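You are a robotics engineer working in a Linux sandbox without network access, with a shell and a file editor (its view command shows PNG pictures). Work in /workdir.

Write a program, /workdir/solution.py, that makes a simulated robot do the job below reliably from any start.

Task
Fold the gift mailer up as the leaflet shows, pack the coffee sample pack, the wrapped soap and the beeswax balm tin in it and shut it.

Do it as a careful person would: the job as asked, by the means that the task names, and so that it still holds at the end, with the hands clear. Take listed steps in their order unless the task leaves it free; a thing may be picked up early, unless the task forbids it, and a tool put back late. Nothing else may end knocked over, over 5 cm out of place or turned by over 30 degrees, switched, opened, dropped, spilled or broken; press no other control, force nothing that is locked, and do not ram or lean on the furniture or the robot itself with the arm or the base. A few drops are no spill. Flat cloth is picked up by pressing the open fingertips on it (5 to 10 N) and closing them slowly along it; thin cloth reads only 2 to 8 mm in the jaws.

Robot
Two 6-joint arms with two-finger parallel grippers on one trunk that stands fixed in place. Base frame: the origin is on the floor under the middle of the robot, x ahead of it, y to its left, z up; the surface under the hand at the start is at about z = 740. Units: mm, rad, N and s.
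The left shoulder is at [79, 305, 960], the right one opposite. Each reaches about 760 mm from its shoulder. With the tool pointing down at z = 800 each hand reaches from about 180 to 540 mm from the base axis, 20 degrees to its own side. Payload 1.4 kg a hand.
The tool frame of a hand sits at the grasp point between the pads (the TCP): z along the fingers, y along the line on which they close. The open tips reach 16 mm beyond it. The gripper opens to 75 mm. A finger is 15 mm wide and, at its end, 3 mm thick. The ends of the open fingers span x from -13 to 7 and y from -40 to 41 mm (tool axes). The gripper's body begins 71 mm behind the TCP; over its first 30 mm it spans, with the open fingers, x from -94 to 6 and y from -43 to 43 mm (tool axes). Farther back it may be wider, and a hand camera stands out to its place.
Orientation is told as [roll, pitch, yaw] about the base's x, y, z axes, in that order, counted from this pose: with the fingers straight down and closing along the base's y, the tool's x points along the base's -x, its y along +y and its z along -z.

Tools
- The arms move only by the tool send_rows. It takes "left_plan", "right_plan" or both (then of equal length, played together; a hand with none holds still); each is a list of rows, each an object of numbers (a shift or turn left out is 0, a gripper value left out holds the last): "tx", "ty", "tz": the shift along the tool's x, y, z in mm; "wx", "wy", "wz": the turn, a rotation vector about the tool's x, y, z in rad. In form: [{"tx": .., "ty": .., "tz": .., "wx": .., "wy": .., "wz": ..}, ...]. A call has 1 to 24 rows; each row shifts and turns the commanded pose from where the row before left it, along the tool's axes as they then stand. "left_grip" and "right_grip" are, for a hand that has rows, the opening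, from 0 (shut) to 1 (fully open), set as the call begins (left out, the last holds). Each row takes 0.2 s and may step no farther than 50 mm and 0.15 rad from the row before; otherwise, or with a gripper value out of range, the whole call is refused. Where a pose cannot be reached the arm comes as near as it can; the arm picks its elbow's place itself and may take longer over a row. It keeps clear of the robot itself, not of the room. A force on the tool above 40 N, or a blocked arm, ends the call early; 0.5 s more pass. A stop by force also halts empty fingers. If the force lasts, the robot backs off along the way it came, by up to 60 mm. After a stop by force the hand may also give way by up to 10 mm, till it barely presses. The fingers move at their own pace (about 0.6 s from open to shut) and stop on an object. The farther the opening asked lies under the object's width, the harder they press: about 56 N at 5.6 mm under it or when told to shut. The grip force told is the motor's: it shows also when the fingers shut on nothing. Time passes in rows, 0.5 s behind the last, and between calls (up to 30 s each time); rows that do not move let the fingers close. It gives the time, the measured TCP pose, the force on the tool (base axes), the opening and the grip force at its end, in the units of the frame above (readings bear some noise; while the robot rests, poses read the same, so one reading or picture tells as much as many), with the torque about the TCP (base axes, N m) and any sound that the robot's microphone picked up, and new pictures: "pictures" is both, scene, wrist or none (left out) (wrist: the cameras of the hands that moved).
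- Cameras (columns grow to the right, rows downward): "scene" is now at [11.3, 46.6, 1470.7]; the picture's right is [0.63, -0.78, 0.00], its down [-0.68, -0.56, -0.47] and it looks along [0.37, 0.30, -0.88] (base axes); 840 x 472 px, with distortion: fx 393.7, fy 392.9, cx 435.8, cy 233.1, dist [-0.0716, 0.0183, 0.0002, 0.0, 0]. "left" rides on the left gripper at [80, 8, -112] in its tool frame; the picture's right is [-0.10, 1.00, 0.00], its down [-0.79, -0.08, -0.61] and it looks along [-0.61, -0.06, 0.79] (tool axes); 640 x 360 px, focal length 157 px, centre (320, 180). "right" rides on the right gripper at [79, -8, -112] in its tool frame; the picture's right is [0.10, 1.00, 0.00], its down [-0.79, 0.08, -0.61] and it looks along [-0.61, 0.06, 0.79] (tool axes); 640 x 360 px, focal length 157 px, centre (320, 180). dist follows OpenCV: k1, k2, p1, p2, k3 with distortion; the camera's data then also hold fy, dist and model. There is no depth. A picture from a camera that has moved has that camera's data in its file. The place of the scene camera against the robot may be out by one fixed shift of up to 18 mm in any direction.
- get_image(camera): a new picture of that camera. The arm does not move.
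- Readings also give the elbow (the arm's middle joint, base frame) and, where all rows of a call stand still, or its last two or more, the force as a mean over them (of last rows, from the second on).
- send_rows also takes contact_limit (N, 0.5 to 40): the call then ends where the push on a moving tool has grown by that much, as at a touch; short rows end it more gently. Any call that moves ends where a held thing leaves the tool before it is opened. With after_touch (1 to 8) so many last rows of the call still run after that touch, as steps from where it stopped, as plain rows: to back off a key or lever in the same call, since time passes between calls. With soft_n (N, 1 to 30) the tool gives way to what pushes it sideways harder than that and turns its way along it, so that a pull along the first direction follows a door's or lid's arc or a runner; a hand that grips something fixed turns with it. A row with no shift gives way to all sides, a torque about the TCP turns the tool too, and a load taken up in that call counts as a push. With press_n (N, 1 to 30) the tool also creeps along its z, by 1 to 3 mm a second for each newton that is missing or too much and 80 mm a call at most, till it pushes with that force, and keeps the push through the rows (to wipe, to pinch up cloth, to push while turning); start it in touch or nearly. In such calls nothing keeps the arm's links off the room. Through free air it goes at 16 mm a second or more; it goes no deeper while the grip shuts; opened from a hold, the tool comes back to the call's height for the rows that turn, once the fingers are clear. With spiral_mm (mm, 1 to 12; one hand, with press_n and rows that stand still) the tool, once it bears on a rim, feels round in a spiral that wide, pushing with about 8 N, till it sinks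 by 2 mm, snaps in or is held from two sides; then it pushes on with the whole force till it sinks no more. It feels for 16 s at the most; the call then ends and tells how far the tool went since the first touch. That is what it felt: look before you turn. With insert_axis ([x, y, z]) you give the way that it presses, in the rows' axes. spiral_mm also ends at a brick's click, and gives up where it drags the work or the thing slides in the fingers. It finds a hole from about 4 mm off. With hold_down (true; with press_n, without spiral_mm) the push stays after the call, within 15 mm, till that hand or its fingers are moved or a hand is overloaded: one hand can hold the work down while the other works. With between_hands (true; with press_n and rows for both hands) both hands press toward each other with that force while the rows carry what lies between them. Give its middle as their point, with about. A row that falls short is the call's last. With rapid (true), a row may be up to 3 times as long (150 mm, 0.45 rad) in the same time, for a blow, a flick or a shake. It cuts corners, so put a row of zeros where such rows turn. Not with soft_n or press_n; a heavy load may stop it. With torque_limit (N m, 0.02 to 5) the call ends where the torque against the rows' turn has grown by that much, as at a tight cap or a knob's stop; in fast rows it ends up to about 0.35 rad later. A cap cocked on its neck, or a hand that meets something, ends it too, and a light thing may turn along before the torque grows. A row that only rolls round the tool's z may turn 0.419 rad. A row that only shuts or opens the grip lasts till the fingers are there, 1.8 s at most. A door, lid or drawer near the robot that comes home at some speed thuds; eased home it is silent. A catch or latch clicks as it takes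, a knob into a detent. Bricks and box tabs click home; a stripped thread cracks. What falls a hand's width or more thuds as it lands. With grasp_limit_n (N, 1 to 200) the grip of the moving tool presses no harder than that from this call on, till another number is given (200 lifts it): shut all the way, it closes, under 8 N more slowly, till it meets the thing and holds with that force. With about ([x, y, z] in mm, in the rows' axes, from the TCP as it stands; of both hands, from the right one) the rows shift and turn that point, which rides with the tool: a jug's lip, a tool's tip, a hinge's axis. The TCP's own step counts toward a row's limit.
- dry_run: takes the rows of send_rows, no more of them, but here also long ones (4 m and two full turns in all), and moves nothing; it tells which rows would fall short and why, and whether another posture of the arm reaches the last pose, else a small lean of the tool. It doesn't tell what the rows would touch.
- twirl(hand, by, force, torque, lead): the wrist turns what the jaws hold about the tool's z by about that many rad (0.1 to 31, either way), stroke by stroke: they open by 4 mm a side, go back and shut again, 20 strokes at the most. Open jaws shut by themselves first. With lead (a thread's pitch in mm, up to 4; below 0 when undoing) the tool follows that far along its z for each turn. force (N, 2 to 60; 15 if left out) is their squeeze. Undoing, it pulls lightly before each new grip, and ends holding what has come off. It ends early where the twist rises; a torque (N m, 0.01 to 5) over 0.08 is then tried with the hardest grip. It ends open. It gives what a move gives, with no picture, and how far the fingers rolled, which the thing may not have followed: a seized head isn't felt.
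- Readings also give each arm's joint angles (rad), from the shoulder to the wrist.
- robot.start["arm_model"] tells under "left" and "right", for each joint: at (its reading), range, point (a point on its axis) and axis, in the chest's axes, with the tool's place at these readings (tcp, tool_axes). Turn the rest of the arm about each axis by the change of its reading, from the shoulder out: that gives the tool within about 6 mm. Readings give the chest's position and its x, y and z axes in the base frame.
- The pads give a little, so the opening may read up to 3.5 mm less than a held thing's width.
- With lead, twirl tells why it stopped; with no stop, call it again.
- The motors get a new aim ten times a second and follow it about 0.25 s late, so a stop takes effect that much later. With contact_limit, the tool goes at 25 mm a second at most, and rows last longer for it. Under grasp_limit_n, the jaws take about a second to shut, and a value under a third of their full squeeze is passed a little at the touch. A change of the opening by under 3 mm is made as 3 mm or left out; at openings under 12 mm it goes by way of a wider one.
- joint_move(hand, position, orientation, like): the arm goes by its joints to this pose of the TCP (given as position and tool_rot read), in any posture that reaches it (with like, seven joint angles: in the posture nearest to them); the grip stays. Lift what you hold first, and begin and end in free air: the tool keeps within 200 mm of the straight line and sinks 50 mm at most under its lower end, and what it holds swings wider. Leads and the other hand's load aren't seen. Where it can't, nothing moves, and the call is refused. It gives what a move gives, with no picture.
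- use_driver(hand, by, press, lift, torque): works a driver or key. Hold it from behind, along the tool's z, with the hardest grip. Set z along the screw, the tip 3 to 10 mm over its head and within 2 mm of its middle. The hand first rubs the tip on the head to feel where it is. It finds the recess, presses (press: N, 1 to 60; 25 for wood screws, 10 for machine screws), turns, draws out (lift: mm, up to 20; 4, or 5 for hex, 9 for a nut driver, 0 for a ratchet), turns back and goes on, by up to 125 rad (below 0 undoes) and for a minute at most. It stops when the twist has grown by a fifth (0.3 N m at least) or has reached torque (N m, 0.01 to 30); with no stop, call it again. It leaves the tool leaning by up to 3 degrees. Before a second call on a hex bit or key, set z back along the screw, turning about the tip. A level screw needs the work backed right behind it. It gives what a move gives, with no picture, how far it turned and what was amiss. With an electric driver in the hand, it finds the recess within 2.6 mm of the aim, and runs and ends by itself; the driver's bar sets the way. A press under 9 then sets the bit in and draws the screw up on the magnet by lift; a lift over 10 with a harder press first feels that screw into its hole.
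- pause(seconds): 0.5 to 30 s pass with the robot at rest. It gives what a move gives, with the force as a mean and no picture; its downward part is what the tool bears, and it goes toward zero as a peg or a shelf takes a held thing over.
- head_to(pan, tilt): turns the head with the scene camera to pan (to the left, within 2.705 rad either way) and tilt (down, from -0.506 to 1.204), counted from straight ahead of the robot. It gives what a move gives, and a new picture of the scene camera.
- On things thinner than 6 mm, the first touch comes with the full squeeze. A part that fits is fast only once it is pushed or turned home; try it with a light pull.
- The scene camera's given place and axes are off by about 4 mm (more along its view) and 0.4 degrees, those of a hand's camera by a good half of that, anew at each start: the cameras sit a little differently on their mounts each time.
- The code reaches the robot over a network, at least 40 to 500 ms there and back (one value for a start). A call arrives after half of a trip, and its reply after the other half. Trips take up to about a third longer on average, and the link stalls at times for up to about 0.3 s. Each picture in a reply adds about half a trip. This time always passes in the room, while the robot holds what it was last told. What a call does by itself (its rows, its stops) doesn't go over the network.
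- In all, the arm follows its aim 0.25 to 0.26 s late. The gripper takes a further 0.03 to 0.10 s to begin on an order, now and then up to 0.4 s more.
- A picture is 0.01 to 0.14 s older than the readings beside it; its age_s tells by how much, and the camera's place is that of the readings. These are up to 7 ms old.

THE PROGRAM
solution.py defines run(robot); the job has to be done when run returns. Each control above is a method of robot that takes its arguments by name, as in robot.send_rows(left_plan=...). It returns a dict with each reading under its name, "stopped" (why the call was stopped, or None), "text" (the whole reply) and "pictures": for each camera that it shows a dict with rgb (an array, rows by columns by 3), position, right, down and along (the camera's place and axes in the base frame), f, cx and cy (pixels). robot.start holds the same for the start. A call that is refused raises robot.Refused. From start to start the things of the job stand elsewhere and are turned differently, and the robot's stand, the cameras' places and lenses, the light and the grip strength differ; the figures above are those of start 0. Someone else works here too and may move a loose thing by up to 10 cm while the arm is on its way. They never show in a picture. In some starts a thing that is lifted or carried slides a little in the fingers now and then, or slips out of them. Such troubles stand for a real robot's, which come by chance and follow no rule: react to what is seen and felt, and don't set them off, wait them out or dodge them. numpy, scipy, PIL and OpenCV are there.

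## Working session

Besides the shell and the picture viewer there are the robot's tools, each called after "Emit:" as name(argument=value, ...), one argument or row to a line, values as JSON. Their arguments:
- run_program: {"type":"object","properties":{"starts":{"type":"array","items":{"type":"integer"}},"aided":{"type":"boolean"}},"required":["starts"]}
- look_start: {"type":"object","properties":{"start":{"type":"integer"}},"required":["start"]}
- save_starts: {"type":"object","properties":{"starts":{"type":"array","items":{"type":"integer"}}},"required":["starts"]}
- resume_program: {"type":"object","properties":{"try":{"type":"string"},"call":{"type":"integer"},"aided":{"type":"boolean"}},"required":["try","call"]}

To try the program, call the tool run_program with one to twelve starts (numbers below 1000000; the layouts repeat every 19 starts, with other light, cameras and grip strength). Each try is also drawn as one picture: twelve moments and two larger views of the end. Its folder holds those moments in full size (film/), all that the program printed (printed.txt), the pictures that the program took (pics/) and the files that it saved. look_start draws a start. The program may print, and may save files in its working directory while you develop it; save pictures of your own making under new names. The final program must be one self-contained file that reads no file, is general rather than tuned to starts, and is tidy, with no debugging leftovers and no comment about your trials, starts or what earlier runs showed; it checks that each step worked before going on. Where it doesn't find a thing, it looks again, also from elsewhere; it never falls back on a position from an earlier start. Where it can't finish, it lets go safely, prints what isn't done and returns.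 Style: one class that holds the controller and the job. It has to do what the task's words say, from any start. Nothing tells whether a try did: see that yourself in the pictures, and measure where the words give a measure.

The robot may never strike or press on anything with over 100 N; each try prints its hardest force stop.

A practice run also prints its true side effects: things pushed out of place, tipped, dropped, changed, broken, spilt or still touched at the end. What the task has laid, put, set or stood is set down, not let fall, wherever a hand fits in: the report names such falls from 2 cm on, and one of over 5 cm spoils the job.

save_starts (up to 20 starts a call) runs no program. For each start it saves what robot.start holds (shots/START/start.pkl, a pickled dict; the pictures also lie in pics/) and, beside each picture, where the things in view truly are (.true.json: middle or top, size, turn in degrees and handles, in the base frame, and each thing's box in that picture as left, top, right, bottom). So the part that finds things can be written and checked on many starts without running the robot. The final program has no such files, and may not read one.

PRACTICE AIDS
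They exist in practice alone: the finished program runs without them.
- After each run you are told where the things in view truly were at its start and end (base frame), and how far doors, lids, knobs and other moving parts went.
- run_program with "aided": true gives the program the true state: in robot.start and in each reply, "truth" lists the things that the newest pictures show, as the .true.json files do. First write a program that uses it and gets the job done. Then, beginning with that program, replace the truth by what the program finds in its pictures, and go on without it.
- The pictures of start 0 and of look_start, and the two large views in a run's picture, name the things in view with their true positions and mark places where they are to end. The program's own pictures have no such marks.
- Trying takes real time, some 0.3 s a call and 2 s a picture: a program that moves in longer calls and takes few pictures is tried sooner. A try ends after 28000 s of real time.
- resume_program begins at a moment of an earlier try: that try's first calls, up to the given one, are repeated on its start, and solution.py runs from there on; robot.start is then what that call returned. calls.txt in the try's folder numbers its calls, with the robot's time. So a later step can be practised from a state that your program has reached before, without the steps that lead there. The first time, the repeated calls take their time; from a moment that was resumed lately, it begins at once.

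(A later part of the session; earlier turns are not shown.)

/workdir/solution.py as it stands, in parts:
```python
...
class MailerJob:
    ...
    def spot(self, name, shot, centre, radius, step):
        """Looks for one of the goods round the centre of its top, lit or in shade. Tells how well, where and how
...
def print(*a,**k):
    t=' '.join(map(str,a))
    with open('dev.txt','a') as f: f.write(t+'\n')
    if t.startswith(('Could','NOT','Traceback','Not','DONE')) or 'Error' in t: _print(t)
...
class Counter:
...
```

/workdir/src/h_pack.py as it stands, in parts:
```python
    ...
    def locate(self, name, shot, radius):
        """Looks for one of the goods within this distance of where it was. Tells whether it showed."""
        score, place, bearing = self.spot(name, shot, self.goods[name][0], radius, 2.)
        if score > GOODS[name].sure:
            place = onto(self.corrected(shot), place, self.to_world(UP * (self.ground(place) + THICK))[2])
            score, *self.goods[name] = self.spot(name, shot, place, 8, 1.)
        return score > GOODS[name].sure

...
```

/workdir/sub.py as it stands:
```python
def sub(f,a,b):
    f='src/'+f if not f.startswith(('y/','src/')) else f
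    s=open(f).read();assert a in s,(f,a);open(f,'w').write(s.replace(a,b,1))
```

```bash
cd /workdir && cat src/i_shut.py src/y_job.py src/z_run.py; cat src/dev.py; cat y/run.py
```

```text
    # ---- Shutting

    def on_lid(self, panel, x, y, gap, lid, tuck=0.):
        return self.on_panel(panel, x, y, gap, {'back wall': 90, 'lid': lid, 'tuck flap': tuck})

    def astride(self, lid, tuck, tilt, opening, push=0., press=0., slack=0., up=0., x=0.):
        """The open fingers over the corner of lid and tuck flap: one pushes on the flap, one presses on the lid."""
        corner, into_lid = self.on_lid('lid', x, 196.8 + CARD / 2, 0, lid)
        into_flap = turned(X, tuck) @ into_lid
        radius = (opening - slack) * cos(lid - tilt) / sin(max(tuck, 90))
        return (corner + radius * np.cross(into_flap, X) + turned(X, tilt) @ vec(0, opening / 2, 2 + up),
                turned(X, tilt) @ attitude(0, 42), push * into_flap + press * into_lid)

    def take_tuck(self):
        """Pinches the creased tuck flap with the right hand and presses the mailer down by it."""
        def way(lid, back=0.):
            tuck = self['tuck flap']
            tool = turned(X, lid + tuck) @ attitude(0, 48)
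            return self.on_lid('tuck flap', 40, 196.8 + 24, -CARD / 2, lid, tuck)[0] - back * tool[:, 2], tool

        self.move('right', way(0, 100), grip=50, grasp_limit_n=200)
        self.look('right')
        self.steer('right', *way(self['lid'] + self['back wall'] - 90), step=20)
        self.grip('right', 0)
        self.wait(.5)
        if not 1 < self.reading['right_opening'] < 6:
            raise Setback('the tuck flap is not in the fingers')
        holder = *way(0), -4.5 * UP
        self.steer('right', *holder, step=8, within=3)
        self.expect('back wall', 89, 3)
        self.expect('lid', 1, 3)
        return holder

    def fold_wing(self, side):
        """Sweeps a wing of the lid in, far enough for it to spring back to square."""
        hand, other = hands(side)

        def way(angle, gap=4., push=None, back=0.):
            along, across = vec(side * cos(angle), -sin(angle), 0), vec(side * sin(angle), cos(angle), 0)
            tool = (turned(UP, -side * np.clip(angle - 110, 0, 40) / 2)
                    @ attitude(90 - 90 * side, side * (60 + .3 * np.clip(angle - 100, 0, 40))))
            return (vec(side * 77.5, 48, 98) + 31 * along + gap * across - back * tool[:, 2], tool,
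                    -(1.5 + angle / 90 if push is None else push) * across)

        holder = self.take_lid(side) if side > 0 else self.take_tuck()
        start = max(self[f'{hand} lid wing'] - 10, 0)
        self.move(hand, way(start, 20, 0, 80), grip=0)
        self.look(hand, shift=4)
        self.move(hand, way(start, 20, 0), step=30)
        self.steer(hand, *way(start, 14, 0))
        self.expect(f'{hand} lid wing', 88, 10)
        self.follow(hand, way, [(start,), (156,)], holder)
        self.wait(4)
        self.move(hand, way(125, 4, 1.5), way(100, 4, .3), way(85, 8, 0), way(85, 20, 0), step=15)
        self.move(other, holder)
        self.move(hand, way(85, 20, 0, 70), step=30)
        if side > 0:
            self.drop_lid(side)
        else:
            self.move(other, holder[:2])
            self.grip(other, 40)
            self.move(other, (holder[0] - 90 * holder[1][:, 2], holder[1]))

    def crease_tuck(self):
        """Bends the tuck flap over, so that later it yields before the lid does."""
        def way(tuck, up=0., push=None):
            push = min(tuck / 10 - 1, 2.9 + tuck / 45) if push is None else push
            return self.astride(2, tuck, 4, 36, push, 0, np.interp(tuck, (95, 105), (5, 2)), up, 25)

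        holder = self.take_lid(1)
        start = max(self['tuck flap'] - 5, 20)
        point, tool, _ = way(start)
        self.move('right', (point + (90, 16, 9), tool), grip=36)
        self.look('right', shift=4)
        self.move('right', (point + (0, 16, 4), tool), step=25)
        self.steer('right', point + (0, 10, 4), tool)
        self.expect('tuck flap', 72, 10)
        self.follow('right', way, [(start,), (121,)], holder, boost=4)
        self.wait(3)
        self.move('right', way(95, 0, 2.5), way(70, 0, .3), way(58, 8, 0), step=15)
        self.move('left', holder)
        point, tool, _ = way(58, 14)
        self.move('right', (point, tool), (point + (90, 0, 20), tool), step=30)
        self.drop_lid(1)

    def shut(self):
        """Swings the lid down and presses it home, more than once if a wing has caught on one of the goods."""
        def way(lid, tilt, press, gap=3.):
            point, into_lid = self.on_lid('lid', 0, 101.9 + 70, gap, lid)
            return point, turned(X, tilt) @ attitude(0, 42), press * into_lid

        spot, grasp, _ = holder = vec(-85, -5, 56), facing(-1, 30, 22), vec(2, 0, -14)
        self.move('left', (spot + (-50, -30, 120), grasp), (spot + (-10, -10, 50), grasp), grip=0, step=30)
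        self.look('left')
        self.steer('left', spot + 8 * UP, grasp, step=25)
        self.move('left', (spot, grasp, -3 * UP), holder, step=8)
        if self['lid'] < 62:
            self.swing_lid(holder)
            self.move('right', way(68, 30, 2.5), way(69, 15, 3), pad=-15.5, step=8)
        else:
            self.move('right', way(self['lid'], 10, 0, 110), way(self['lid'], 10, 0, 20), pad=-15.5, grip=31, step=30)
        for _ in range(3):
            if self.follow('right', way, [(69, 15, 3), (78, 0, 5), (90, -8, 7)], holder, .5, -15.5, 6):
                break
            self.move('right', way(75, 5, 0, 12), pad=-15.5, step=12)
        self.move('right', way(91, -8, 12), pad=-15.5, step=8)
        self.wait(8)
        angle = 90 - max(self.tip('right', -15.5)[2] - 60, 0)       # the lid's top lies some 55 mm high when it is home
        self.move('right', way(90, -8, 0), way(90, -8, 0, 25), (vec(60, -20, 165), attitude(0, 42)), pad=-15.5, step=15)
        self.move('left', (spot, grasp), (spot + 20 * UP, grasp), (spot + (-50, -30, 120), grasp), step=15)
        self.expect('lid', angle, 3)
        self.expect('tuck flap', 178 - angle, 5)
        self.home = angle > 88

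    def swing_lid(self, holder):
        """Keeps the tuck flap bent under while it swings the lid down, till the flap is behind the front wall."""
        def bent(lid, tuck, tilt, flap_moment, lid_moment):
            radius = 31 * cos(lid - tilt) / sin(tuck)
            lever = 95 - 31 * sin(lid - tilt) + radius * cos(tuck)
            push = flap_moment / radius
            return self.astride(lid, tuck, tilt, 31, push, max(lid_moment - push * (radius + 95 * cos(tuck)), 0) / lever)

        def over(tuck, push=0., up=0.):
            return self.astride(lid, tuck, 4 + lid / 2.2, 40, push, slack=8, up=up)

        lid = max(self['lid'] + self['back wall'] - 90, 0)
        point, tool, _ = over(self['tuck flap'], up=12)
        self.move('right', (point + (60, 0, 50), tool), grip=40)
        self.look('right', shift=3)
        start = self['tuck flap'] - 6
        self.steer('right', *over(self['tuck flap'], up=12))
        if not self.follow('right', over, [(start, 0), (max(start + 8, 80), 1), (max(start + 12, 95), 2.8), (111, 4.3)],
                           holder, .5):
            raise Setback('the tuck flap does not bend under')
        self.grip('right', 31)
        knots = np.array([(1, 112, 4, 150, 20), (15, 112, 8, 150, 60), (45, 112, 25, 150, 110), (67, 110, 40, 145, 145)])
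        self.expect('lid', 45, 20)
        if not self.follow('right', bent, knots[np.searchsorted(knots[1:, 0], lid):], holder, .5):
            raise Setback('the lid does not swing down')

    # ---- The job

    def get_ready(self):
        """Finds the blank, the goods and what is in the way, from another angle if need be."""
        self.park(PARKED)
        start = self.state.copy(), self.covariance.copy()
        for pan in PANS:
            self.turn_head(pan)
            shot = self.shoot('scene')
            self.state, self.covariance = start[0].copy(), start[1].copy()
            self.expect('box', (380, 180, 0), 1)
            if self.search_mailer(shot, np.arange(-180, 180, 4), 300) > .7:
                self.balance(shot)
                if self.find_goods(shot):
                    row = np.array([level(place) for place, _ in self.goods.values()])
                    first, last = row[list(np.unravel_index(np.abs(row - row[:, None]).argmax(), (3, 3)))]
                    self.board = (first + last) / 2, (last - first) / abs(last - first)
                    return self.map_table(shot)
        raise Setback('the mailer and the goods are not all to be seen')

    def withdraw(self):
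        """Lets go of whatever the hands touch and takes them up and away."""
        for hand in HANDS:
            tip, tool, opening = self.tip(hand), self.tool(hand), self.reading[hand + '_opening']
            out = tip - 70 * tool[:, 2] + 10 * UP
            with contextlib.suppress(*self.troubles):
                self.play({hand: [self.joints(hand)]}, step=15)
                if self.reading[hand + '_grip_force'] > 3 and opening > 1:
                    self.grip(hand, min(opening + 16, 75))
                for point in (out, vec(*out[:2], max(out[2], 190))) * bool(tip[2] < 220):
                    self.move(hand, (point, tool), step=25)

    def attempt(self, what, action, *values):
        try:
            action(*values)
        except self.troubles as setback:
            print(f'Could not {what} this time: {setback}.')
            self.withdraw()

    def steps(self):
        """The steps in their order: what each is called, whether it is done, its stage, what does it, and the
        creases that it changes."""
        def step(what, done, stage, action, *values, creases=()):
            return what, done, stage, functools.partial(action, *values), creases

        walls = ['front wall', 'back wall']
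        raised = min(self[wall] for wall in walls) > 68 or self['right front ear'] > 30
        yield step('make room', self.roomy, None, self.make_room)
        for name in self.goods:
            near = self['front wall'] > 11 or self.in_reach(name, 'right', 9) or not self.in_reach(name, 'left', -15)
            yield step(f'bring the {name} within reach', near, 'walls', self.fetch, name)
        yield step('prise up the front wall', self['front wall'] > 11, 'walls', self.prise, 'front wall', -30,
                   creases=['front wall'])
        yield step('prise up the tuck flap', self['tuck flap'] > 13 or self['back wall'] > 20, 'walls', self.prise,
                   'tuck flap', -20, creases=['tuck flap'])
        yield step('raise the walls', raised, 'walls', self.raise_walls, creases=walls + ['lid'])
        for side, name in (1, 'right'), (-1, 'left'):
            ears = [f'{name} front ear', f'{name} back ear']
            done = min(self[ear] for ear in ears) > SET or self[f'{name} outer wall'] > 30
            yield step(f'fold in the {name} ears', done, 'sides', self.fold_ears, side, creases=ears)
        for side, name in (-1, 'left'), (1, 'right'):
            yield step(f'roll the {name} side wall', name in self.locked, 'sides', self.roll_side, side,
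                       creases=[f'{name} {crease}' for crease in LOCKED])
        for name in GOODS:
            yield step(f'pack the {name}', name in self.packed, 'packing', self.pack, name)
        lowered = self['lid'] > 62
        creased = lowered or self['tuck flap'] > 60
        yield step('fold in the right wing', creased or self['right lid wing'] > 80, 'packing', self.fold_wing, 1,
                   creases=['right lid wing'])
        yield step('crease the tuck flap', creased or self['left lid wing'] > 40, 'packing', self.crease_tuck,
                   creases=['tuck flap'])
        yield step('fold in the left wing', lowered or self['left lid wing'] > 80, 'packing', self.fold_wing, -1,
                   creases=['left lid wing'])
        yield step('shut the lid', self.home and self['lid'] > 84, 'packing', self.shut, creases=['lid', 'tuck flap'])
        yield step('put the board back', abs(self.displaced) < 20, None, self.put_board_back)

    def advance(self):
        """Works at the first step that is not done, and looks at what came of it. Tells whether there was one."""
        what, _, stage, action, creases = next((step for step in self.steps() if not step[1]), [None] * 5)
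        if what:
            self.tries[what] += 1
            if self.tries[what] > 6:
                raise Setback(f'six tries to {what} have failed')
            if stage:
                self.bring(stage)
            self.attempt(what, action)
            self.survey(creases)
        return bool(what)

    def work(self):
        try:
            self.get_ready()
            while self.advance():
                pass
        except self.troubles as setback:
            print(f'Giving up: {setback}.')
            self.withdraw()
            print('Not done:', ', '.join(what for what, done, *_ in self.steps() if not done) + '.')
        else:
            print('The mailer is folded, packed and shut.')


def run(robot):
    MailerJob(robot).work()

import pickle, base64, time, traceback
np.set_printoptions(precision=1, suppress=True, linewidth=200)
_print=print
def print(*a,**k):
    t=' '.join(map(str,a))
    with open('dev.txt','a') as f: f.write(t+'\n')
    if t.startswith(('Could','NOT','Traceback','Not','DONE')) or 'Error' in t: _print(t)
def short(n): return ''.join(w[0] for w in n.split())
class Counter:
    def __init__(s,r,n=0): s.r=r;s.n=n;s.start=r.start;s.Refused=r.Refused;s.truth={};s.log=[];s.ways=[];s.see(r.start);s.last=None
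    def see(s,d):
        s.fresh={t['name'].replace('gift mailer ',''):t for t in d.get('truth',[])};s.truth.update(s.fresh)
    def __getattr__(s,k):
        f=getattr(s.r,k)
        def g(**kw):
            d=f(**kw);s.n+=1
            if d.get('pictures'): s.see(d);s.last=d
            x=[l for l in d['text'].split('\n') if not l.startswith(('t:','left_','right_','chest','head','stops so far')) and 'joints allow' not in l and 'picture' not in l and 'camera' not in l]
            if x and k!='get_image': print('!!',s.n,[l[:110] for l in x])
            return d
        return g
class Dev(MailerJob):
    stage=''
    def true_box(s):
        T=s.robot.fresh
        if 'gift mailer' not in T: return None
        PV={n:PANELS[n][1] for n in('front wall','back wall','left outer wall','right outer wall') if n in T}
        A=np.array([(0,0)]+list(PV.values()),float);B=np.array([T['gift mailer']['centre'][:2]]+[T[n]['pivot'][:2] for n in PV],float)
        a=A-A.mean(0);c=B-B.mean(0)
        y=np.degrees(np.arctan2((a[:,0]*c[:,1]-a[:,1]*c[:,0]).sum(),(a*c).sum())) if len(A)>3 else T['gift mailer']['yaw']
        return np.r_[B.mean(0)-turned(UP,y)[:2,:2]@A.mean(0),y]
    def tstr(s,full=False):
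        b=s.true_box();T=s.robot.fresh;o=''
        if b is not None:
            e=s['box']-b;e[2]=(e[2]+180)%360-180;o=f"box {b.round()} err {e}"+(f" tilt {T['gift mailer']['tilt']}" if T['gift mailer']['tilt'] else '')
        return o+' '+' '.join(f"{short(n)}={T[n]['now']:.0f}"+(f"({s[n]:.0f})" if abs(T[n]['now']-s[n])>3 else '') for n in CREASES if n in T and (abs(T[n]['now']-s[n])>3 or full and abs(T[n]['now'])>2))
    def shoot(s,name):
        sh=MailerJob.shoot(s,name);p=dict(s.robot.last['pictures'][name]);p['rgb']=cv2.imencode('.png',p['rgb'])[1]
        s.robot.log.append(dict(n=s.robot.n,stage=s.stage,name=name,picture=p,truth=s.robot.fresh,box=s.true_box(),state=s.state.copy(),cov=s.covariance.astype(np.float32),cast=dict(getattr(s,'cast',{})),reading={k:v for k,v in s.reading.items() if k not in('pictures','truth','arm_model')}))
        return sh
    def check(s,name):
        st={k:v for k,v in s.__dict__.items() if k not in('robot','reading','panel_map','troubles')}
        pickle.dump((s.robot.n,st),open(f'ck_{name}.pkl','wb'));print('== checkpoint',name,s.robot.n,s.tstr(True))
exec(DEVX)
def run(robot):
    if STATE:
        n,st=pickle.loads(base64.b64decode(STATE));j=Dev.__new__(Dev);j.__dict__.update(st);j.robot=Counter(robot,n);j.reading=robot.start;j.troubles=Setback,robot.Refused;j.trace_blank()
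    else: j=Dev(Counter(robot))
    try: main(j)
    except Exception: print(traceback.format_exc()[-900:])
    finally: pickle.dump(j.robot.log,open('log.pkl','wb'));pickle.dump(j.robot.ways,open('ways.pkl','wb'))
def _look(s,*c,**k):
    try: return MailerJob.look(s,*c,**k)
    finally: print(' look',s.robot.n,*[x[0] for x in c],f'{s.share:.2f}',s.tstr())
def _survey(s,*a):
    try: return MailerJob.survey(s,*a)
    finally:
        d=max(np.linalg.norm(s.forward(h,s.joints(h))[0]-s.forward(h,s.aim[h])[0]) for h in HANDS)
        print(' survey',s.robot.n,f'{s.share:.2f}',s.tstr(True),f'DRIFT {d:.0f}' if d>12 else '')
def _explain(s,*a): s.share=MailerJob.explain(s,*a);return s.share
def _recon(s,*a): s.share=MailerJob.reconsider(s,*a);return s.share
Dev.reconsider=_recon
def _solve(s,hand,*way,pad=0.):
    s.robot.ways.append((s.stage,s.robot.n,hand,way,pad));return MailerJob.solve(s,hand,*way,pad=pad)
Dev.look=_look;Dev.survey=_survey;Dev.explain=_explain;Dev.solve=_solve;Dev.share=0;Dev.done=-1
def _play(s,paths,*a,**k):
    MailerJob.play(s,paths,*a,**k)
    if s.peek:
        d=s.robot.get_image(camera='scene');T=s.robot.fresh;b=s.true_box()
        print('  peek',s.robot.n,*[f'{h[0]} {s.tip(h).round()}' for h in paths],b.round() if b is not None else '',f"tilt {T['gift mailer']['tilt']}" if 'gift mailer' in T and T['gift mailer']['tilt'] else '',*[f"{short(n)}={T[n]['now']:.0f}" for n in CREASES if n in T and abs(T[n]['now'])>1.5])
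Dev.play=_play;Dev.peek=False
def _note(s,r):
    MailerJob.note(s,r)
    with open('trace.txt','a') as f: f.write(f"{s.robot.n} l {s.tip('left').round()} r {s.tip('right').round()} {r['left_opening']} {r['right_opening']} {r['left_force']} {r['right_force']}\n")
Dev.note=_note
def _follow(s,hand,*a,**k):
    r=MailerJob.follow(s,hand,*a,**k)
    if not r: print('follow short',s.robot.n,hand,s.tip(hand).round())
    return r
def _locate(s,name,shot,radius):
    r=MailerJob.locate(s,name,shot,radius);print('locate',name,shot['name'],r,s.to_box(s.goods[name][0]).round(),round(s.goods[name][1]-s['box'][2]));return r
def _shove(s,*a):
    print('shove',s.robot.n,np.round(a),np.round(s.board[0]),round(np.angle(s.board[1],True)),np.round(s.displaced));return MailerJob.shove(s,*a)
Dev.follow=_follow;Dev.locate=_locate;Dev.shove=_shove
def main(j):
    j.__dict__.setdefault('packed',set());j.__dict__.setdefault('tries',collections.Counter());j.__dict__.setdefault('count',0)
    if j.done>=0 and not j.__dict__.get('overview'): sh=j.robot.start;c=dict(name='scene',place=vec(0,0,1400),axes=np.diag([1.,-1,-1]));j.overview=c,j.gaze(c)
    try:
        if j.done<0: j.get_ready();j.done=0
        while True:
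            i,st=next(((i,st) for i,st in enumerate(j.steps()) if not st[1]),(99,None))
            if i>=STOP: break
            j.stage=st[0];j.peek=i+1 in PEEK;print('--',st[0]);j.advance()
            j.done=next((i for i,st in enumerate(j.steps()) if not st[1]),19)
            j.check(str(j.robot.n))
        print('DONE',j.robot.n,j.reading['t'],{k:v for k,v in j.tries.items() if v>1})
    except Setback as e: print('NOT DONE',e)
PEEK=()
```

```bash
cd /workdir && cat src/[a-z]_*.py > solution.py && cp -r src src_111 && cat > lint.py <<'E'
import ast,re,sys,collections
src=open('solution.py').read();t=ast.parse(src)
names=collections.Counter(re.findall(r'[A-Za-z_]\w*',src))
for n in ast.walk(t):
    if isinstance(n,(ast.FunctionDef,ast.ClassDef)) and names[n.name]<2: print('unused def',n.name)
for n in t.body:
    if isinstance(n,ast.Assign):
        for x in ast.walk(n.targets[0]):
            if isinstance(x,ast.Name) and names[x.id]<2: print('unused const',x.id)
    if isinstance(n,(ast.Import,ast.ImportFrom)):
        for a in n.names:
            if names[a.name]<2: print('unused import',a.name)
for f in ast.walk(t):
    if isinstance(f,ast.FunctionDef):
        st={x.id for x in ast.walk(f) if isinstance(x,ast.Name) and isinstance(x.ctx,ast.Store)}|{a.arg for a in f.args.args}
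        ld={x.id for x in ast.walk(f) if isinstance(x,ast.Name) and isinstance(x.ctx,ast.Load)}
        u=st-ld-{'_','self'}
        if u: print('unused in',f.name,u)
at=collections.Counter(x.attr for x in ast.walk(t) if isinstance(x,ast.Attribute) and isinstance(x.value,ast.Name) and x.value.id=='self')
print([k for k,v in at.items() if v<2 and not any(isinstance(n,ast.FunctionDef) and n.name==k for n in ast.walk(t))])
print('longest',max(map(len,src.split('\n'))))
E
python lint.py; grep -n "truth\|open(" solution.py
```

```text
unused def __init__
unused def __getitem__
unused import numpy
unused in locate {'bearing'}
[]
longest 136
```

```bash
cd /workdir && python - <<'E'
from sub import sub
sub('h_pack.py',"score, place, bearing = self.spot(name, shot, self.goods[name][0], radius, 2.)","score, place, _ = self.spot(name, shot, self.goods[name][0], radius, 2.)")
E
cat src/[a-z]_*.py > solution.py && python -m py_compile solution.py && python lint.py
```

```text
unused def __init__
unused def __getitem__
unused import numpy
[]
longest 136
```

Emit:
run_program(
  starts=[197,198,199,200,202,203,204,205,206,207],
)

```text
start 197: the program ran to its end; ended at 952 s after 629 calls; force stops 0; side effects: none; picture: runs/112_start197/film.png
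truly, at the start (base frame, mm): gift mailer middle [397.0, 146.0, 741.0], turned -27.0 degrees; coffee sample pack middle [616.0, -164.0, 756.0], turned -118.0 degrees; gift mailer inside top [398.0, 149.0, 743.0], turned -27.0 degrees; wrapped soap middle [539.0, -123.0, 756.0], turned -118.0 degrees; beeswax balm tin middle [475.0, -89.0, 756.0], turned -118.0 degrees; gift mailer left front ear middle [269.0, 127.0, 741.0], turned to -0.0 degrees (shut 90.0, open 0.0); gift mailer left outer wall middle [294.0, 197.0, 741.0], turned to -0.0 degrees (shut 90.0, open 0.0); gift mailer front wall middle [363.0, 78.0, 741.0], turned to 0.0 degrees (shut 90.0, open 0.0); gift mailer left wall top middle [267.0, 211.0, 741.0], turned to -0.0 degrees (shut 90.0, open 0.0); gift mailer left inner wall middle [241.0, 224.0, 741.0], turned to -0.0 degrees (shut 90.0, open 0.0); gift mailer left back ear middle [335.0, 259.0, 741.0], turned to 0.0 degrees (shut 90.0, open 0.0); gift mailer back wall middle [431.0, 213.0, 741.0], turned to -0.0 degrees (shut 90.0, open 0.0); gift mailer right front ear middle [458.0, 32.0, 741.0], turned to -0.0 degrees (shut 90.0, open 0.0); gift mailer right outer wall middle [499.0, 94.0, 741.0], turned to -0.0 degrees (shut 90.0, open 0.0); gift mailer left lid wing middle [378.0, 323.0, 741.0], turned to 0.0 degrees (shut 90.0, open 0.0); gift mailer lid middle [464.0, 279.0, 741.0], turned to -0.0 degrees (shut 90.0, open 0.0)
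truly, at the end (base frame, mm): gift mailer right wall top middle [430.0, 19.0, 795.0], turned to 85.5 degrees (shut 90.0, open 0.0); gift mailer right lid wing middle [429.0, 27.0, 773.0], turned to 88.9 degrees (shut 90.0, open 0.0); gift mailer right outer wall middle [430.0, 16.0, 768.0], turned to 89.5 degrees (shut 90.0, open 0.0); gift mailer right inner wall middle [429.0, 23.0, 769.0], turned to 93.7 degrees (shut 90.0, open 0.0); gift mailer lid middle [419.0, 104.0, 792.0], turned to 91.4 degrees (shut 90.0, open 0.0); gift mailer front wall middle [370.0, 98.0, 768.0], turned to 89.2 degrees (shut 90.0, open 0.0); gift mailer back wall middle [467.0, 110.0, 768.0], turned to 91.3 degrees (shut 90.0, open 0.0); goods board middle [549.0, -129.0, 744.0], turned -118.0 degrees; gift mailer left wall top middle [408.0, 188.0, 794.0], turned to 94.3 degrees (shut 90.0, open 0.0); gift mailer left outer wall middle [408.0, 192.0, 768.0], turned to 89.5 degrees (shut 90.0, open 0.0); gift mailer left inner wall middle [409.0, 184.0, 768.0], turned to 84.9 degrees (shut 90.0, open 0.0); gift mailer left lid wing middle [410.0, 179.0, 773.0], turned to 93.5 degrees (shut 90.0, open 0.0); yellow t-shirt middle [637.0, -335.0, 773.0], its own corners (two of the hem, then the upper outer ends) [[640.0, -401.0, 741.0], [642.0, -345.0, 741.0], [735.0, -307.0, 741.0], [559.0, -393.0, 746.0]], the middle of its top edge [643.0, -253.0, 742.0], 20% lying open
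truly, parts that move: gift mailer left front ear turns from 90 (shut) to 0 (open) degrees: -0 at the start, -12.4 to 142.3 on the way, 89.4 at the end; gift mailer left outer wall turns from 90 (shut) to 0 (open) degrees: -0 at the start, -0 to 90.5 on the way, 89.5 at the end; gift mailer front wall turns from 90 (shut) to 0 (open) degrees: 0 at the start, 0 to 142.3 on the way, 89.2 at the end; gift mailer left wall top turns from 90 (shut) to 0 (open) degrees: -0 at the start, -0 to 97 on the way, 94.3 at the end; gift mailer left inner wall turns from 90 (shut) to 0 (open) degrees: -0 at the start, -0 to 108.9 on the way, 84.9 at the end; gift mailer left back ear turns from 90 (shut) to 0 (open) degrees: 0 at the start, -1.4 to 151 on the way, 89.4 at the end; gift mailer back wall turns from 90 (shut) to 0 (open) degrees: -0 at the start, -0 to 135.9 on the way, 91.3 at the end; gift mailer right front ear turns from 90 (shut) to 0 (open) degrees: -0 at the start, -12.4 to 149.4 on the way, 89.4 at the end
The mailer is folded, packed and shut.

start 198: the program ran to its end; ended at 1076 s after 653 calls; force stops 0; side effects: none; picture: runs/112_start198/film.png
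truly, at the start (base frame, mm): gift mailer middle [394.0, 220.0, 741.0], turned -130.0 degrees; coffee sample pack middle [405.0, -133.0, 756.0], turned 83.0 degrees; gift mailer inside top [397.0, 217.0, 743.0], turned -130.0 degrees; wrapped soap middle [491.0, -144.0, 756.0], turned 83.0 degrees; beeswax balm tin middle [563.0, -153.0, 756.0], turned 83.0 degrees; gift mailer right front ear middle [269.0, 186.0, 741.0], turned to -0.0 degrees (shut 90.0, open 0.0); gift mailer right outer wall middle [320.0, 132.0, 741.0], turned to -0.0 degrees (shut 90.0, open 0.0); gift mailer right wall top middle [301.0, 109.0, 741.0], turned to -0.0 degrees (shut 90.0, open 0.0); gift mailer right inner wall middle [282.0, 87.0, 741.0], turned to 0.0 degrees (shut 90.0, open 0.0); gift mailer front wall middle [337.0, 268.0, 741.0], turned to 0.0 degrees (shut 90.0, open 0.0); gift mailer right back ear middle [383.0, 91.0, 741.0], turned to 0.0 degrees (shut 90.0, open 0.0); gift mailer back wall middle [452.0, 171.0, 741.0], turned to -0.0 degrees (shut 90.0, open 0.0); gift mailer left front ear middle [406.0, 349.0, 741.0], turned to -0.0 degrees (shut 90.0, open 0.0); gift mailer right lid wing middle [447.0, 50.0, 741.0], turned to 0.0 degrees (shut 90.0, open 0.0); gift mailer left outer wall middle [468.0, 308.0, 741.0], turned to -0.0 degrees (shut 90.0, open 0.0); gift mailer lid middle [509.0, 124.0, 741.0], turned to -0.0 degrees (shut 90.0, open 0.0)
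truly, at the end (base frame, mm): gift mailer inside top [407.0, 94.0, 743.0], turned -86.0 degrees; gift mailer right wall top middle [409.0, 9.0, 795.0], turned to 82.9 degrees (shut 90.0, open 0.0); gift mailer right outer wall middle [410.0, 6.0, 768.0], turned to 89.5 degrees (shut 90.0, open 0.0); gift mailer right lid wing middle [409.0, 19.0, 773.0], turned to 95.8 degrees (shut 90.0, open 0.0); gift mailer right inner wall middle [409.0, 13.0, 770.0], turned to 96.2 degrees (shut 90.0, open 0.0); gift mailer lid middle [403.0, 94.0, 792.0], turned to 91.4 degrees (shut 90.0, open 0.0); goods board middle [479.0, -143.0, 744.0], turned 83.0 degrees; gift mailer front wall middle [354.0, 90.0, 768.0], turned to 89.2 degrees (shut 90.0, open 0.0); gift mailer back wall middle [451.0, 98.0, 768.0], turned to 91.3 degrees (shut 90.0, open 0.0); gift mailer left wall top middle [397.0, 179.0, 794.0], turned to 90.6 degrees (shut 90.0, open 0.0); gift mailer left inner wall middle [397.0, 175.0, 769.0], turned to 88.6 degrees (shut 90.0, open 0.0); gift mailer left outer wall middle [396.0, 182.0, 768.0], turned to 89.5 degrees (shut 90.0, open 0.0); yellow t-shirt middle [637.0, -335.0, 773.0], its own corners (two of the hem, then the upper outer ends) [[640.0, -401.0, 741.0], [642.0, -345.0, 741.0], [735.0, -307.0, 741.0], [559.0, -393.0, 746.0]], the middle of its top edge [643.0, -253.0, 742.0], 20% lying open
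truly, parts that move: gift mailer right front ear turns from 90 (shut) to 0 (open) degrees: -0 at the start, -16.7 to 151.8 on the way, 89.4 at the end; gift mailer right outer wall turns from 90 (shut) to 0 (open) degrees: -0 at the start, -0 to 90.5 on the way, 89.5 at the end; gift mailer right wall top turns from 90 (shut) to 0 (open) degrees: -0 at the start, -0.1 to 99.1 on the way, 82.9 at the end; gift mailer right inner wall turns from 90 (shut) to 0 (open) degrees: 0 at the start, 0 to 109.7 on the way, 96.2 at the end; gift mailer front wall turns from 90 (shut) to 0 (open) degrees: 0 at the start, 0 to 143.9 on the way, 89.2 at the end; gift mailer right back ear turns from 90 (shut) to 0 (open) degrees: 0 at the start, -2.8 to 145.1 on the way, 89.4 at the end; gift mailer back wall turns from 90 (shut) to 0 (open) degrees: -0 at the start, -0 to 136.5 on the way, 91.3 at the end; gift mailer left front ear turns from 90 (shut) to 0 (open) degrees: -0 at the start, -16.7 to 150.6 on the way, 89.4 at the end
The mailer is folded, packed and shut.

start 199: the program ran to its end; ended at 966 s after 528 calls; force stops 1, the hardest at 40 N; side effects: parcel box on the floor; picture: runs/112_start199/film.png
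truly, at the start (base frame, mm): gift mailer middle [406.0, 116.0, 741.0], turned -103.0 degrees; coffee sample pack middle [467.0, -207.0, 756.0], turned -117.0 degrees; gift mailer inside top [410.0, 115.0, 743.0], turned -103.0 degrees; wrapped soap middle [390.0, -167.0, 756.0], turned -117.0 degrees; beeswax balm tin middle [325.0, -134.0, 756.0], turned -117.0 degrees; gift mailer front wall middle [332.0, 132.0, 741.0], turned to 0.0 degrees (shut 90.0, open 0.0); goods board middle [400.0, -173.0, 744.0], turned -117.0 degrees; gift mailer right front ear middle [310.0, 29.0, 741.0], turned to -0.0 degrees (shut 90.0, open 0.0); gift mailer right outer wall middle [381.0, 4.0, 741.0], turned to -0.0 degrees (shut 90.0, open 0.0); gift mailer left front ear middle [357.0, 235.0, 741.0], turned to -0.0 degrees (shut 90.0, open 0.0); gift mailer right inner wall middle [368.0, -54.0, 741.0], turned to 0.0 degrees (shut 90.0, open 0.0); gift mailer right wall top middle [374.0, -26.0, 741.0], turned to -0.0 degrees (shut 90.0, open 0.0); gift mailer left outer wall middle [431.0, 228.0, 741.0], turned to -0.0 degrees (shut 90.0, open 0.0); gift mailer back wall middle [480.0, 99.0, 741.0], turned to -0.0 degrees (shut 90.0, open 0.0); gift mailer right back ear middle [455.0, -4.0, 741.0], turned to 0.0 degrees (shut 90.0, open 0.0); gift mailer left wall top middle [437.0, 257.0, 741.0], turned to -0.0 degrees (shut 90.0, open 0.0)
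truly, at the end (base frame, mm): coffee sample pack middle [467.0, -209.0, 756.0], turned -117.0 degrees; wrapped soap middle [393.0, -171.0, 756.0], turned -112.0 degrees; beeswax balm tin middle [325.0, -135.0, 756.0], turned -117.0 degrees; goods board middle [401.0, -174.0, 744.0], turned -117.0 degrees; checked napkin middle [527.0, 671.0, 765.0], its own corners [[496.0, 674.0, 741.0], [556.0, 598.0, 745.0], [602.0, 674.0, 779.0], [438.0, 703.0, 742.0]], 20% lying open; yellow t-shirt middle [537.0, -385.0, 773.0], its own corners (two of the hem, then the upper outer ends) [[540.0, -451.0, 741.0], [542.0, -395.0, 741.0], [635.0, -357.0, 741.0], [459.0, -443.0, 746.0]], the middle of its top edge [543.0, -303.0, 742.0], 20% lying open
truly, parts that move: gift mailer front wall turns from 90 (shut) to 0 (open) degrees: 0 at the start, 0 to 142.8 on the way, 89.5 at the end; gift mailer right front ear turns from 90 (shut) to 0 (open) degrees: -0 at the start, -13.3 to 150.3 on the way, 89.4 at the end; gift mailer right outer wall turns from 90 (shut) to 0 (open) degrees: -0 at the start, -0 to 90.5 on the way, 89.6 at the end; gift mailer left front ear turns from 90 (shut) to 0 (open) degrees: -0 at the start, -13.3 to 153.3 on the way, 89.4 at the end; gift mailer right inner wall turns from 90 (shut) to 0 (open) degrees: 0 at the start, 0 to 108 on the way, 99.3 at the end; gift mailer right wall top turns from 90 (shut) to 0 (open) degrees: -0 at the start, -0 to 99 on the way, 81.1 at the end; gift mailer left outer wall turns from 90 (shut) to 0 (open) degrees: -0 at the start, -0 to 90.5 on the way, 89.5 at the end; gift mailer back wall turns from 90 (shut) to 0 (open) degrees: -0 at the start, -0 to 138 on the way, 90.3 at the end
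Could not roll the right side wall this time: an arm was stopped.
Could not move the mailer this time: the left hand cannot reach [588. 159. 958.].
Could not move the mailer this time: the front wall is not in the fingers.
Could not move the mailer this time: the front wall is not in the fingers.
Could not move the mailer this time: the front wall is not in the fingers.
Could not move the mailer this time: the front wall is not in the fingers.
Could not move the mailer this time: the front wall is not in the fingers.
Could not move the mailer this time: the front wall is not in the fingers.
Could not move the mailer this time: the front wall is not in the fingers.
Could not move the mailer this time: the front wall is not in the fingers.
Could not move the mailer this time: the front wall is not in the fingers.
Could not move the mailer this time: the front wall is not in the fingers.
Could not move the mailer this time: the front wall is not in the fingers.
Giving up: the mailer does not get to where it is worked on.
Not done: fold in the left ears, roll the right side wall, pack the coffee sample pack, pack the wrapped soap, pack the beeswax balm tin, shut the lid.

start 200: the program ran to its end; ended at 1043 s after 649 calls; force stops 0; side effects: none; picture: runs/112_start200/film.png
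truly, at the start (base frame, mm): gift mailer middle [358.0, 258.0, 741.0], turned -100.0 degrees; coffee sample pack middle [421.0, -87.0, 756.0], turned 103.0 degrees; gift mailer inside top [362.0, 257.0, 743.0], turned -100.0 degrees; wrapped soap middle [506.0, -68.0, 756.0], turned 103.0 degrees; beeswax balm tin middle [577.0, -52.0, 756.0], turned 103.0 degrees; gift mailer front wall middle [284.0, 271.0, 741.0], turned to 0.0 degrees (shut 90.0, open 0.0); gift mailer right front ear middle [267.0, 166.0, 741.0], turned to -0.0 degrees (shut 90.0, open 0.0); gift mailer right outer wall middle [339.0, 145.0, 741.0], turned to -0.0 degrees (shut 90.0, open 0.0); gift mailer back wall middle [433.0, 245.0, 741.0], turned to -0.0 degrees (shut 90.0, open 0.0); gift mailer right wall top middle [334.0, 115.0, 741.0], turned to -0.0 degrees (shut 90.0, open 0.0); gift mailer right back ear middle [413.0, 141.0, 741.0], turned to 0.0 degrees (shut 90.0, open 0.0); gift mailer left front ear middle [303.0, 375.0, 741.0], turned to -0.0 degrees (shut 90.0, open 0.0); gift mailer left outer wall middle [378.0, 372.0, 741.0], turned to -0.0 degrees (shut 90.0, open 0.0); gift mailer right inner wall middle [329.0, 87.0, 741.0], turned to 0.0 degrees (shut 90.0, open 0.0); gift mailer left back ear middle [449.0, 350.0, 741.0], turned to 0.0 degrees (shut 90.0, open 0.0); gift mailer left wall top middle [383.0, 401.0, 741.0], turned to -0.0 degrees (shut 90.0, open 0.0)
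truly, at the end (base frame, mm): gift mailer right wall top middle [417.0, 12.0, 795.0], turned to 82.4 degrees (shut 90.0, open 0.0); gift mailer right lid wing middle [417.0, 21.0, 773.0], turned to 93.1 degrees (shut 90.0, open 0.0); gift mailer right outer wall middle [417.0, 9.0, 768.0], turned to 89.5 degrees (shut 90.0, open 0.0); gift mailer right inner wall middle [417.0, 16.0, 770.0], turned to 96.7 degrees (shut 90.0, open 0.0); gift mailer lid middle [411.0, 97.0, 792.0], turned to 91.4 degrees (shut 90.0, open 0.0); goods board middle [494.0, -71.0, 744.0], turned 103.0 degrees; gift mailer front wall middle [361.0, 93.0, 768.0], turned to 89.2 degrees (shut 90.0, open 0.0); gift mailer back wall middle [459.0, 101.0, 768.0], turned to 91.2 degrees (shut 90.0, open 0.0); gift mailer left wall top middle [404.0, 182.0, 794.0], turned to 94.9 degrees (shut 90.0, open 0.0); gift mailer left inner wall middle [405.0, 178.0, 768.0], turned to 84.3 degrees (shut 90.0, open 0.0); gift mailer left outer wall middle [404.0, 185.0, 768.0], turned to 89.5 degrees (shut 90.0, open 0.0); yellow t-shirt middle [587.0, -285.0, 773.0], its own corners (two of the hem, then the upper outer ends) [[590.0, -351.0, 741.0], [592.0, -295.0, 741.0], [685.0, -257.0, 741.0], [509.0, -342.0, 746.0]], the middle of its top edge [593.0, -203.0, 742.0], 20% lying open
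truly, parts that move: gift mailer front wall turns from 90 (shut) to 0 (open) degrees: 0 at the start, 0 to 143.6 on the way, 89.2 at the end; gift mailer right front ear turns from 90 (shut) to 0 (open) degrees: -0 at the start, -14.9 to 150.5 on the way, 89.4 at the end; gift mailer right outer wall turns from 90 (shut) to 0 (open) degrees: -0 at the start, -0 to 90.5 on the way, 89.5 at the end; gift mailer back wall turns from 90 (shut) to 0 (open) degrees: -0 at the start, -0 to 135.8 on the way, 91.2 at the end; gift mailer right wall top turns from 90 (shut) to 0 (open) degrees: -0 at the start, -0 to 99 on the way, 82.4 at the end; gift mailer right back ear turns from 90 (shut) to 0 (open) degrees: 0 at the start, -1.9 to 139.1 on the way, 89.4 at the end; gift mailer left front ear turns from 90 (shut) to 0 (open) degrees: -0 at the start, -14.9 to 157.6 on the way, 89.4 at the end; gift mailer left outer wall turns from 90 (shut) to 0 (open) degrees: -0 at the start, -0 to 90.5 on the way, 89.5 at the end
The mailer is folded, packed and shut.

start 202: the program ran to its end; ended at 1132 s after 626 calls; force stops 0; side effects: none; picture: runs/112_start202/film.png
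truly, at the start (base frame, mm): gift mailer middle [329.0, 52.0, 741.0], turned -40.0 degrees; coffee sample pack middle [513.0, -255.0, 756.0], turned -101.0 degrees; gift mailer inside top [332.0, 55.0, 743.0], turned -40.0 degrees; wrapped soap middle [428.0, -239.0, 756.0], turned -101.0 degrees; beeswax balm tin middle [356.0, -225.0, 756.0], turned -101.0 degrees; gift mailer front wall middle [281.0, -5.0, 741.0], turned to 0.0 degrees (shut 90.0, open 0.0); gift mailer left front ear middle [200.0, 64.0, 741.0], turned to -0.0 degrees (shut 90.0, open 0.0); gift mailer left outer wall middle [241.0, 126.0, 741.0], turned to -0.0 degrees (shut 90.0, open 0.0); gift mailer left wall top middle [218.0, 146.0, 741.0], turned to -0.0 degrees (shut 90.0, open 0.0); gift mailer back wall middle [378.0, 110.0, 741.0], turned to -0.0 degrees (shut 90.0, open 0.0); gift mailer left back ear middle [296.0, 177.0, 741.0], turned to 0.0 degrees (shut 90.0, open 0.0); gift mailer left inner wall middle [196.0, 164.0, 741.0], turned to -0.0 degrees (shut 90.0, open 0.0); gift mailer right front ear middle [362.0, -73.0, 741.0], turned to -0.0 degrees (shut 90.0, open 0.0); gift mailer right outer wall middle [417.0, -22.0, 741.0], turned to -0.0 degrees (shut 90.0, open 0.0); gift mailer right back ear middle [458.0, 40.0, 741.0], turned to 0.0 degrees (shut 90.0, open 0.0); gift mailer lid middle [426.0, 166.0, 741.0], turned to -0.0 degrees (shut 90.0, open 0.0)
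truly, at the end (base frame, mm): gift mailer inside top [403.0, 87.0, 743.0], turned -87.0 degrees; gift mailer right wall top middle [404.0, 1.0, 795.0], turned to 83.0 degrees (shut 90.0, open 0.0); gift mailer right lid wing middle [404.0, 10.0, 773.0], turned to 92.3 degrees (shut 90.0, open 0.0); gift mailer right outer wall middle [404.0, -2.0, 768.0], turned to 89.5 degrees (shut 90.0, open 0.0); gift mailer right inner wall middle [403.0, 5.0, 770.0], turned to 96.1 degrees (shut 90.0, open 0.0); gift mailer lid middle [399.0, 87.0, 792.0], turned to 91.4 degrees (shut 90.0, open 0.0); gift mailer front wall middle [350.0, 84.0, 768.0], turned to 89.2 degrees (shut 90.0, open 0.0); gift mailer back wall middle [447.0, 89.0, 768.0], turned to 91.3 degrees (shut 90.0, open 0.0); gift mailer left wall top middle [394.0, 172.0, 794.0], turned to 94.0 degrees (shut 90.0, open 0.0); goods board middle [440.0, -241.0, 744.0], turned -101.0 degrees; gift mailer left inner wall middle [395.0, 168.0, 768.0], turned to 85.2 degrees (shut 90.0, open 0.0); gift mailer left outer wall middle [394.0, 175.0, 768.0], turned to 89.5 degrees (shut 90.0, open 0.0); checked napkin middle [525.0, 622.0, 763.0], its own corners [[496.0, 624.0, 741.0], [555.0, 548.0, 745.0], [595.0, 632.0, 786.0], [438.0, 653.0, 742.0]], 19% lying open; mailer leaflet middle [746.0, 83.0, 873.0], turned -83.0 degrees
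truly, parts that move: gift mailer front wall turns from 90 (shut) to 0 (open) degrees: 0 at the start, 0 to 144.2 on the way, 89.2 at the end; gift mailer left front ear turns from 90 (shut) to 0 (open) degrees: -0 at the start, -17.3 to 149.3 on the way, 89.4 at the end; gift mailer left outer wall turns from 90 (shut) to 0 (open) degrees: -0 at the start, -0 to 90.5 on the way, 89.5 at the end; gift mailer left wall top turns from 90 (shut) to 0 (open) degrees: -0 at the start, -0 to 98.8 on the way, 94 at the end; gift mailer back wall turns from 90 (shut) to 0 (open) degrees: -0 at the start, -0 to 137.4 on the way, 91.3 at the end; gift mailer left back ear turns from 90 (shut) to 0 (open) degrees: 0 at the start, -1.1 to 151.4 on the way, 89.4 at the end; gift mailer left inner wall turns from 90 (shut) to 0 (open) degrees: -0 at the start, -0 to 105.8 on the way, 85.2 at the end; gift mailer right front ear turns from 90 (shut) to 0 (open) degrees: -0 at the start, -17.3 to 152.9 on the way, 89.4 at the end
The mailer is folded, packed and shut.

start 203: the program ran to its end; ended at 1024 s after 621 calls; force stops 0; side effects: none; picture: runs/112_start203/film.png
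truly, at the start (base frame, mm): gift mailer middle [391.0, 23.0, 741.0], turned -49.0 degrees; coffee sample pack middle [307.0, -287.0, 756.0], turned 91.0 degrees; gift mailer inside top [394.0, 25.0, 743.0], turned -49.0 degrees; wrapped soap middle [394.0, -285.0, 756.0], turned 91.0 degrees; beeswax balm tin middle [467.0, -283.0, 756.0], turned 91.0 degrees; gift mailer left front ear middle [266.0, 54.0, 741.0], turned to -0.0 degrees (shut 90.0, open 0.0); gift mailer left outer wall middle [316.0, 109.0, 741.0], turned to -0.0 degrees (shut 90.0, open 0.0); goods board middle [382.0, -285.0, 744.0], turned 91.0 degrees; gift mailer left wall top middle [296.0, 132.0, 741.0], turned to -0.0 degrees (shut 90.0, open 0.0); gift mailer front wall middle [335.0, -27.0, 741.0], turned to 0.0 degrees (shut 90.0, open 0.0); gift mailer left inner wall middle [277.0, 154.0, 741.0], turned to -0.0 degrees (shut 90.0, open 0.0); gift mailer left back ear middle [378.0, 151.0, 741.0], turned to 0.0 degrees (shut 90.0, open 0.0); gift mailer back wall middle [449.0, 72.0, 741.0], turned to -0.0 degrees (shut 90.0, open 0.0); gift mailer right front ear middle [405.0, -106.0, 741.0], turned to -0.0 degrees (shut 90.0, open 0.0); gift mailer right outer wall middle [467.0, -64.0, 741.0], turned to -0.0 degrees (shut 90.0, open 0.0); gift mailer left lid wing middle [441.0, 194.0, 741.0], turned to 0.0 degrees (shut 90.0, open 0.0)
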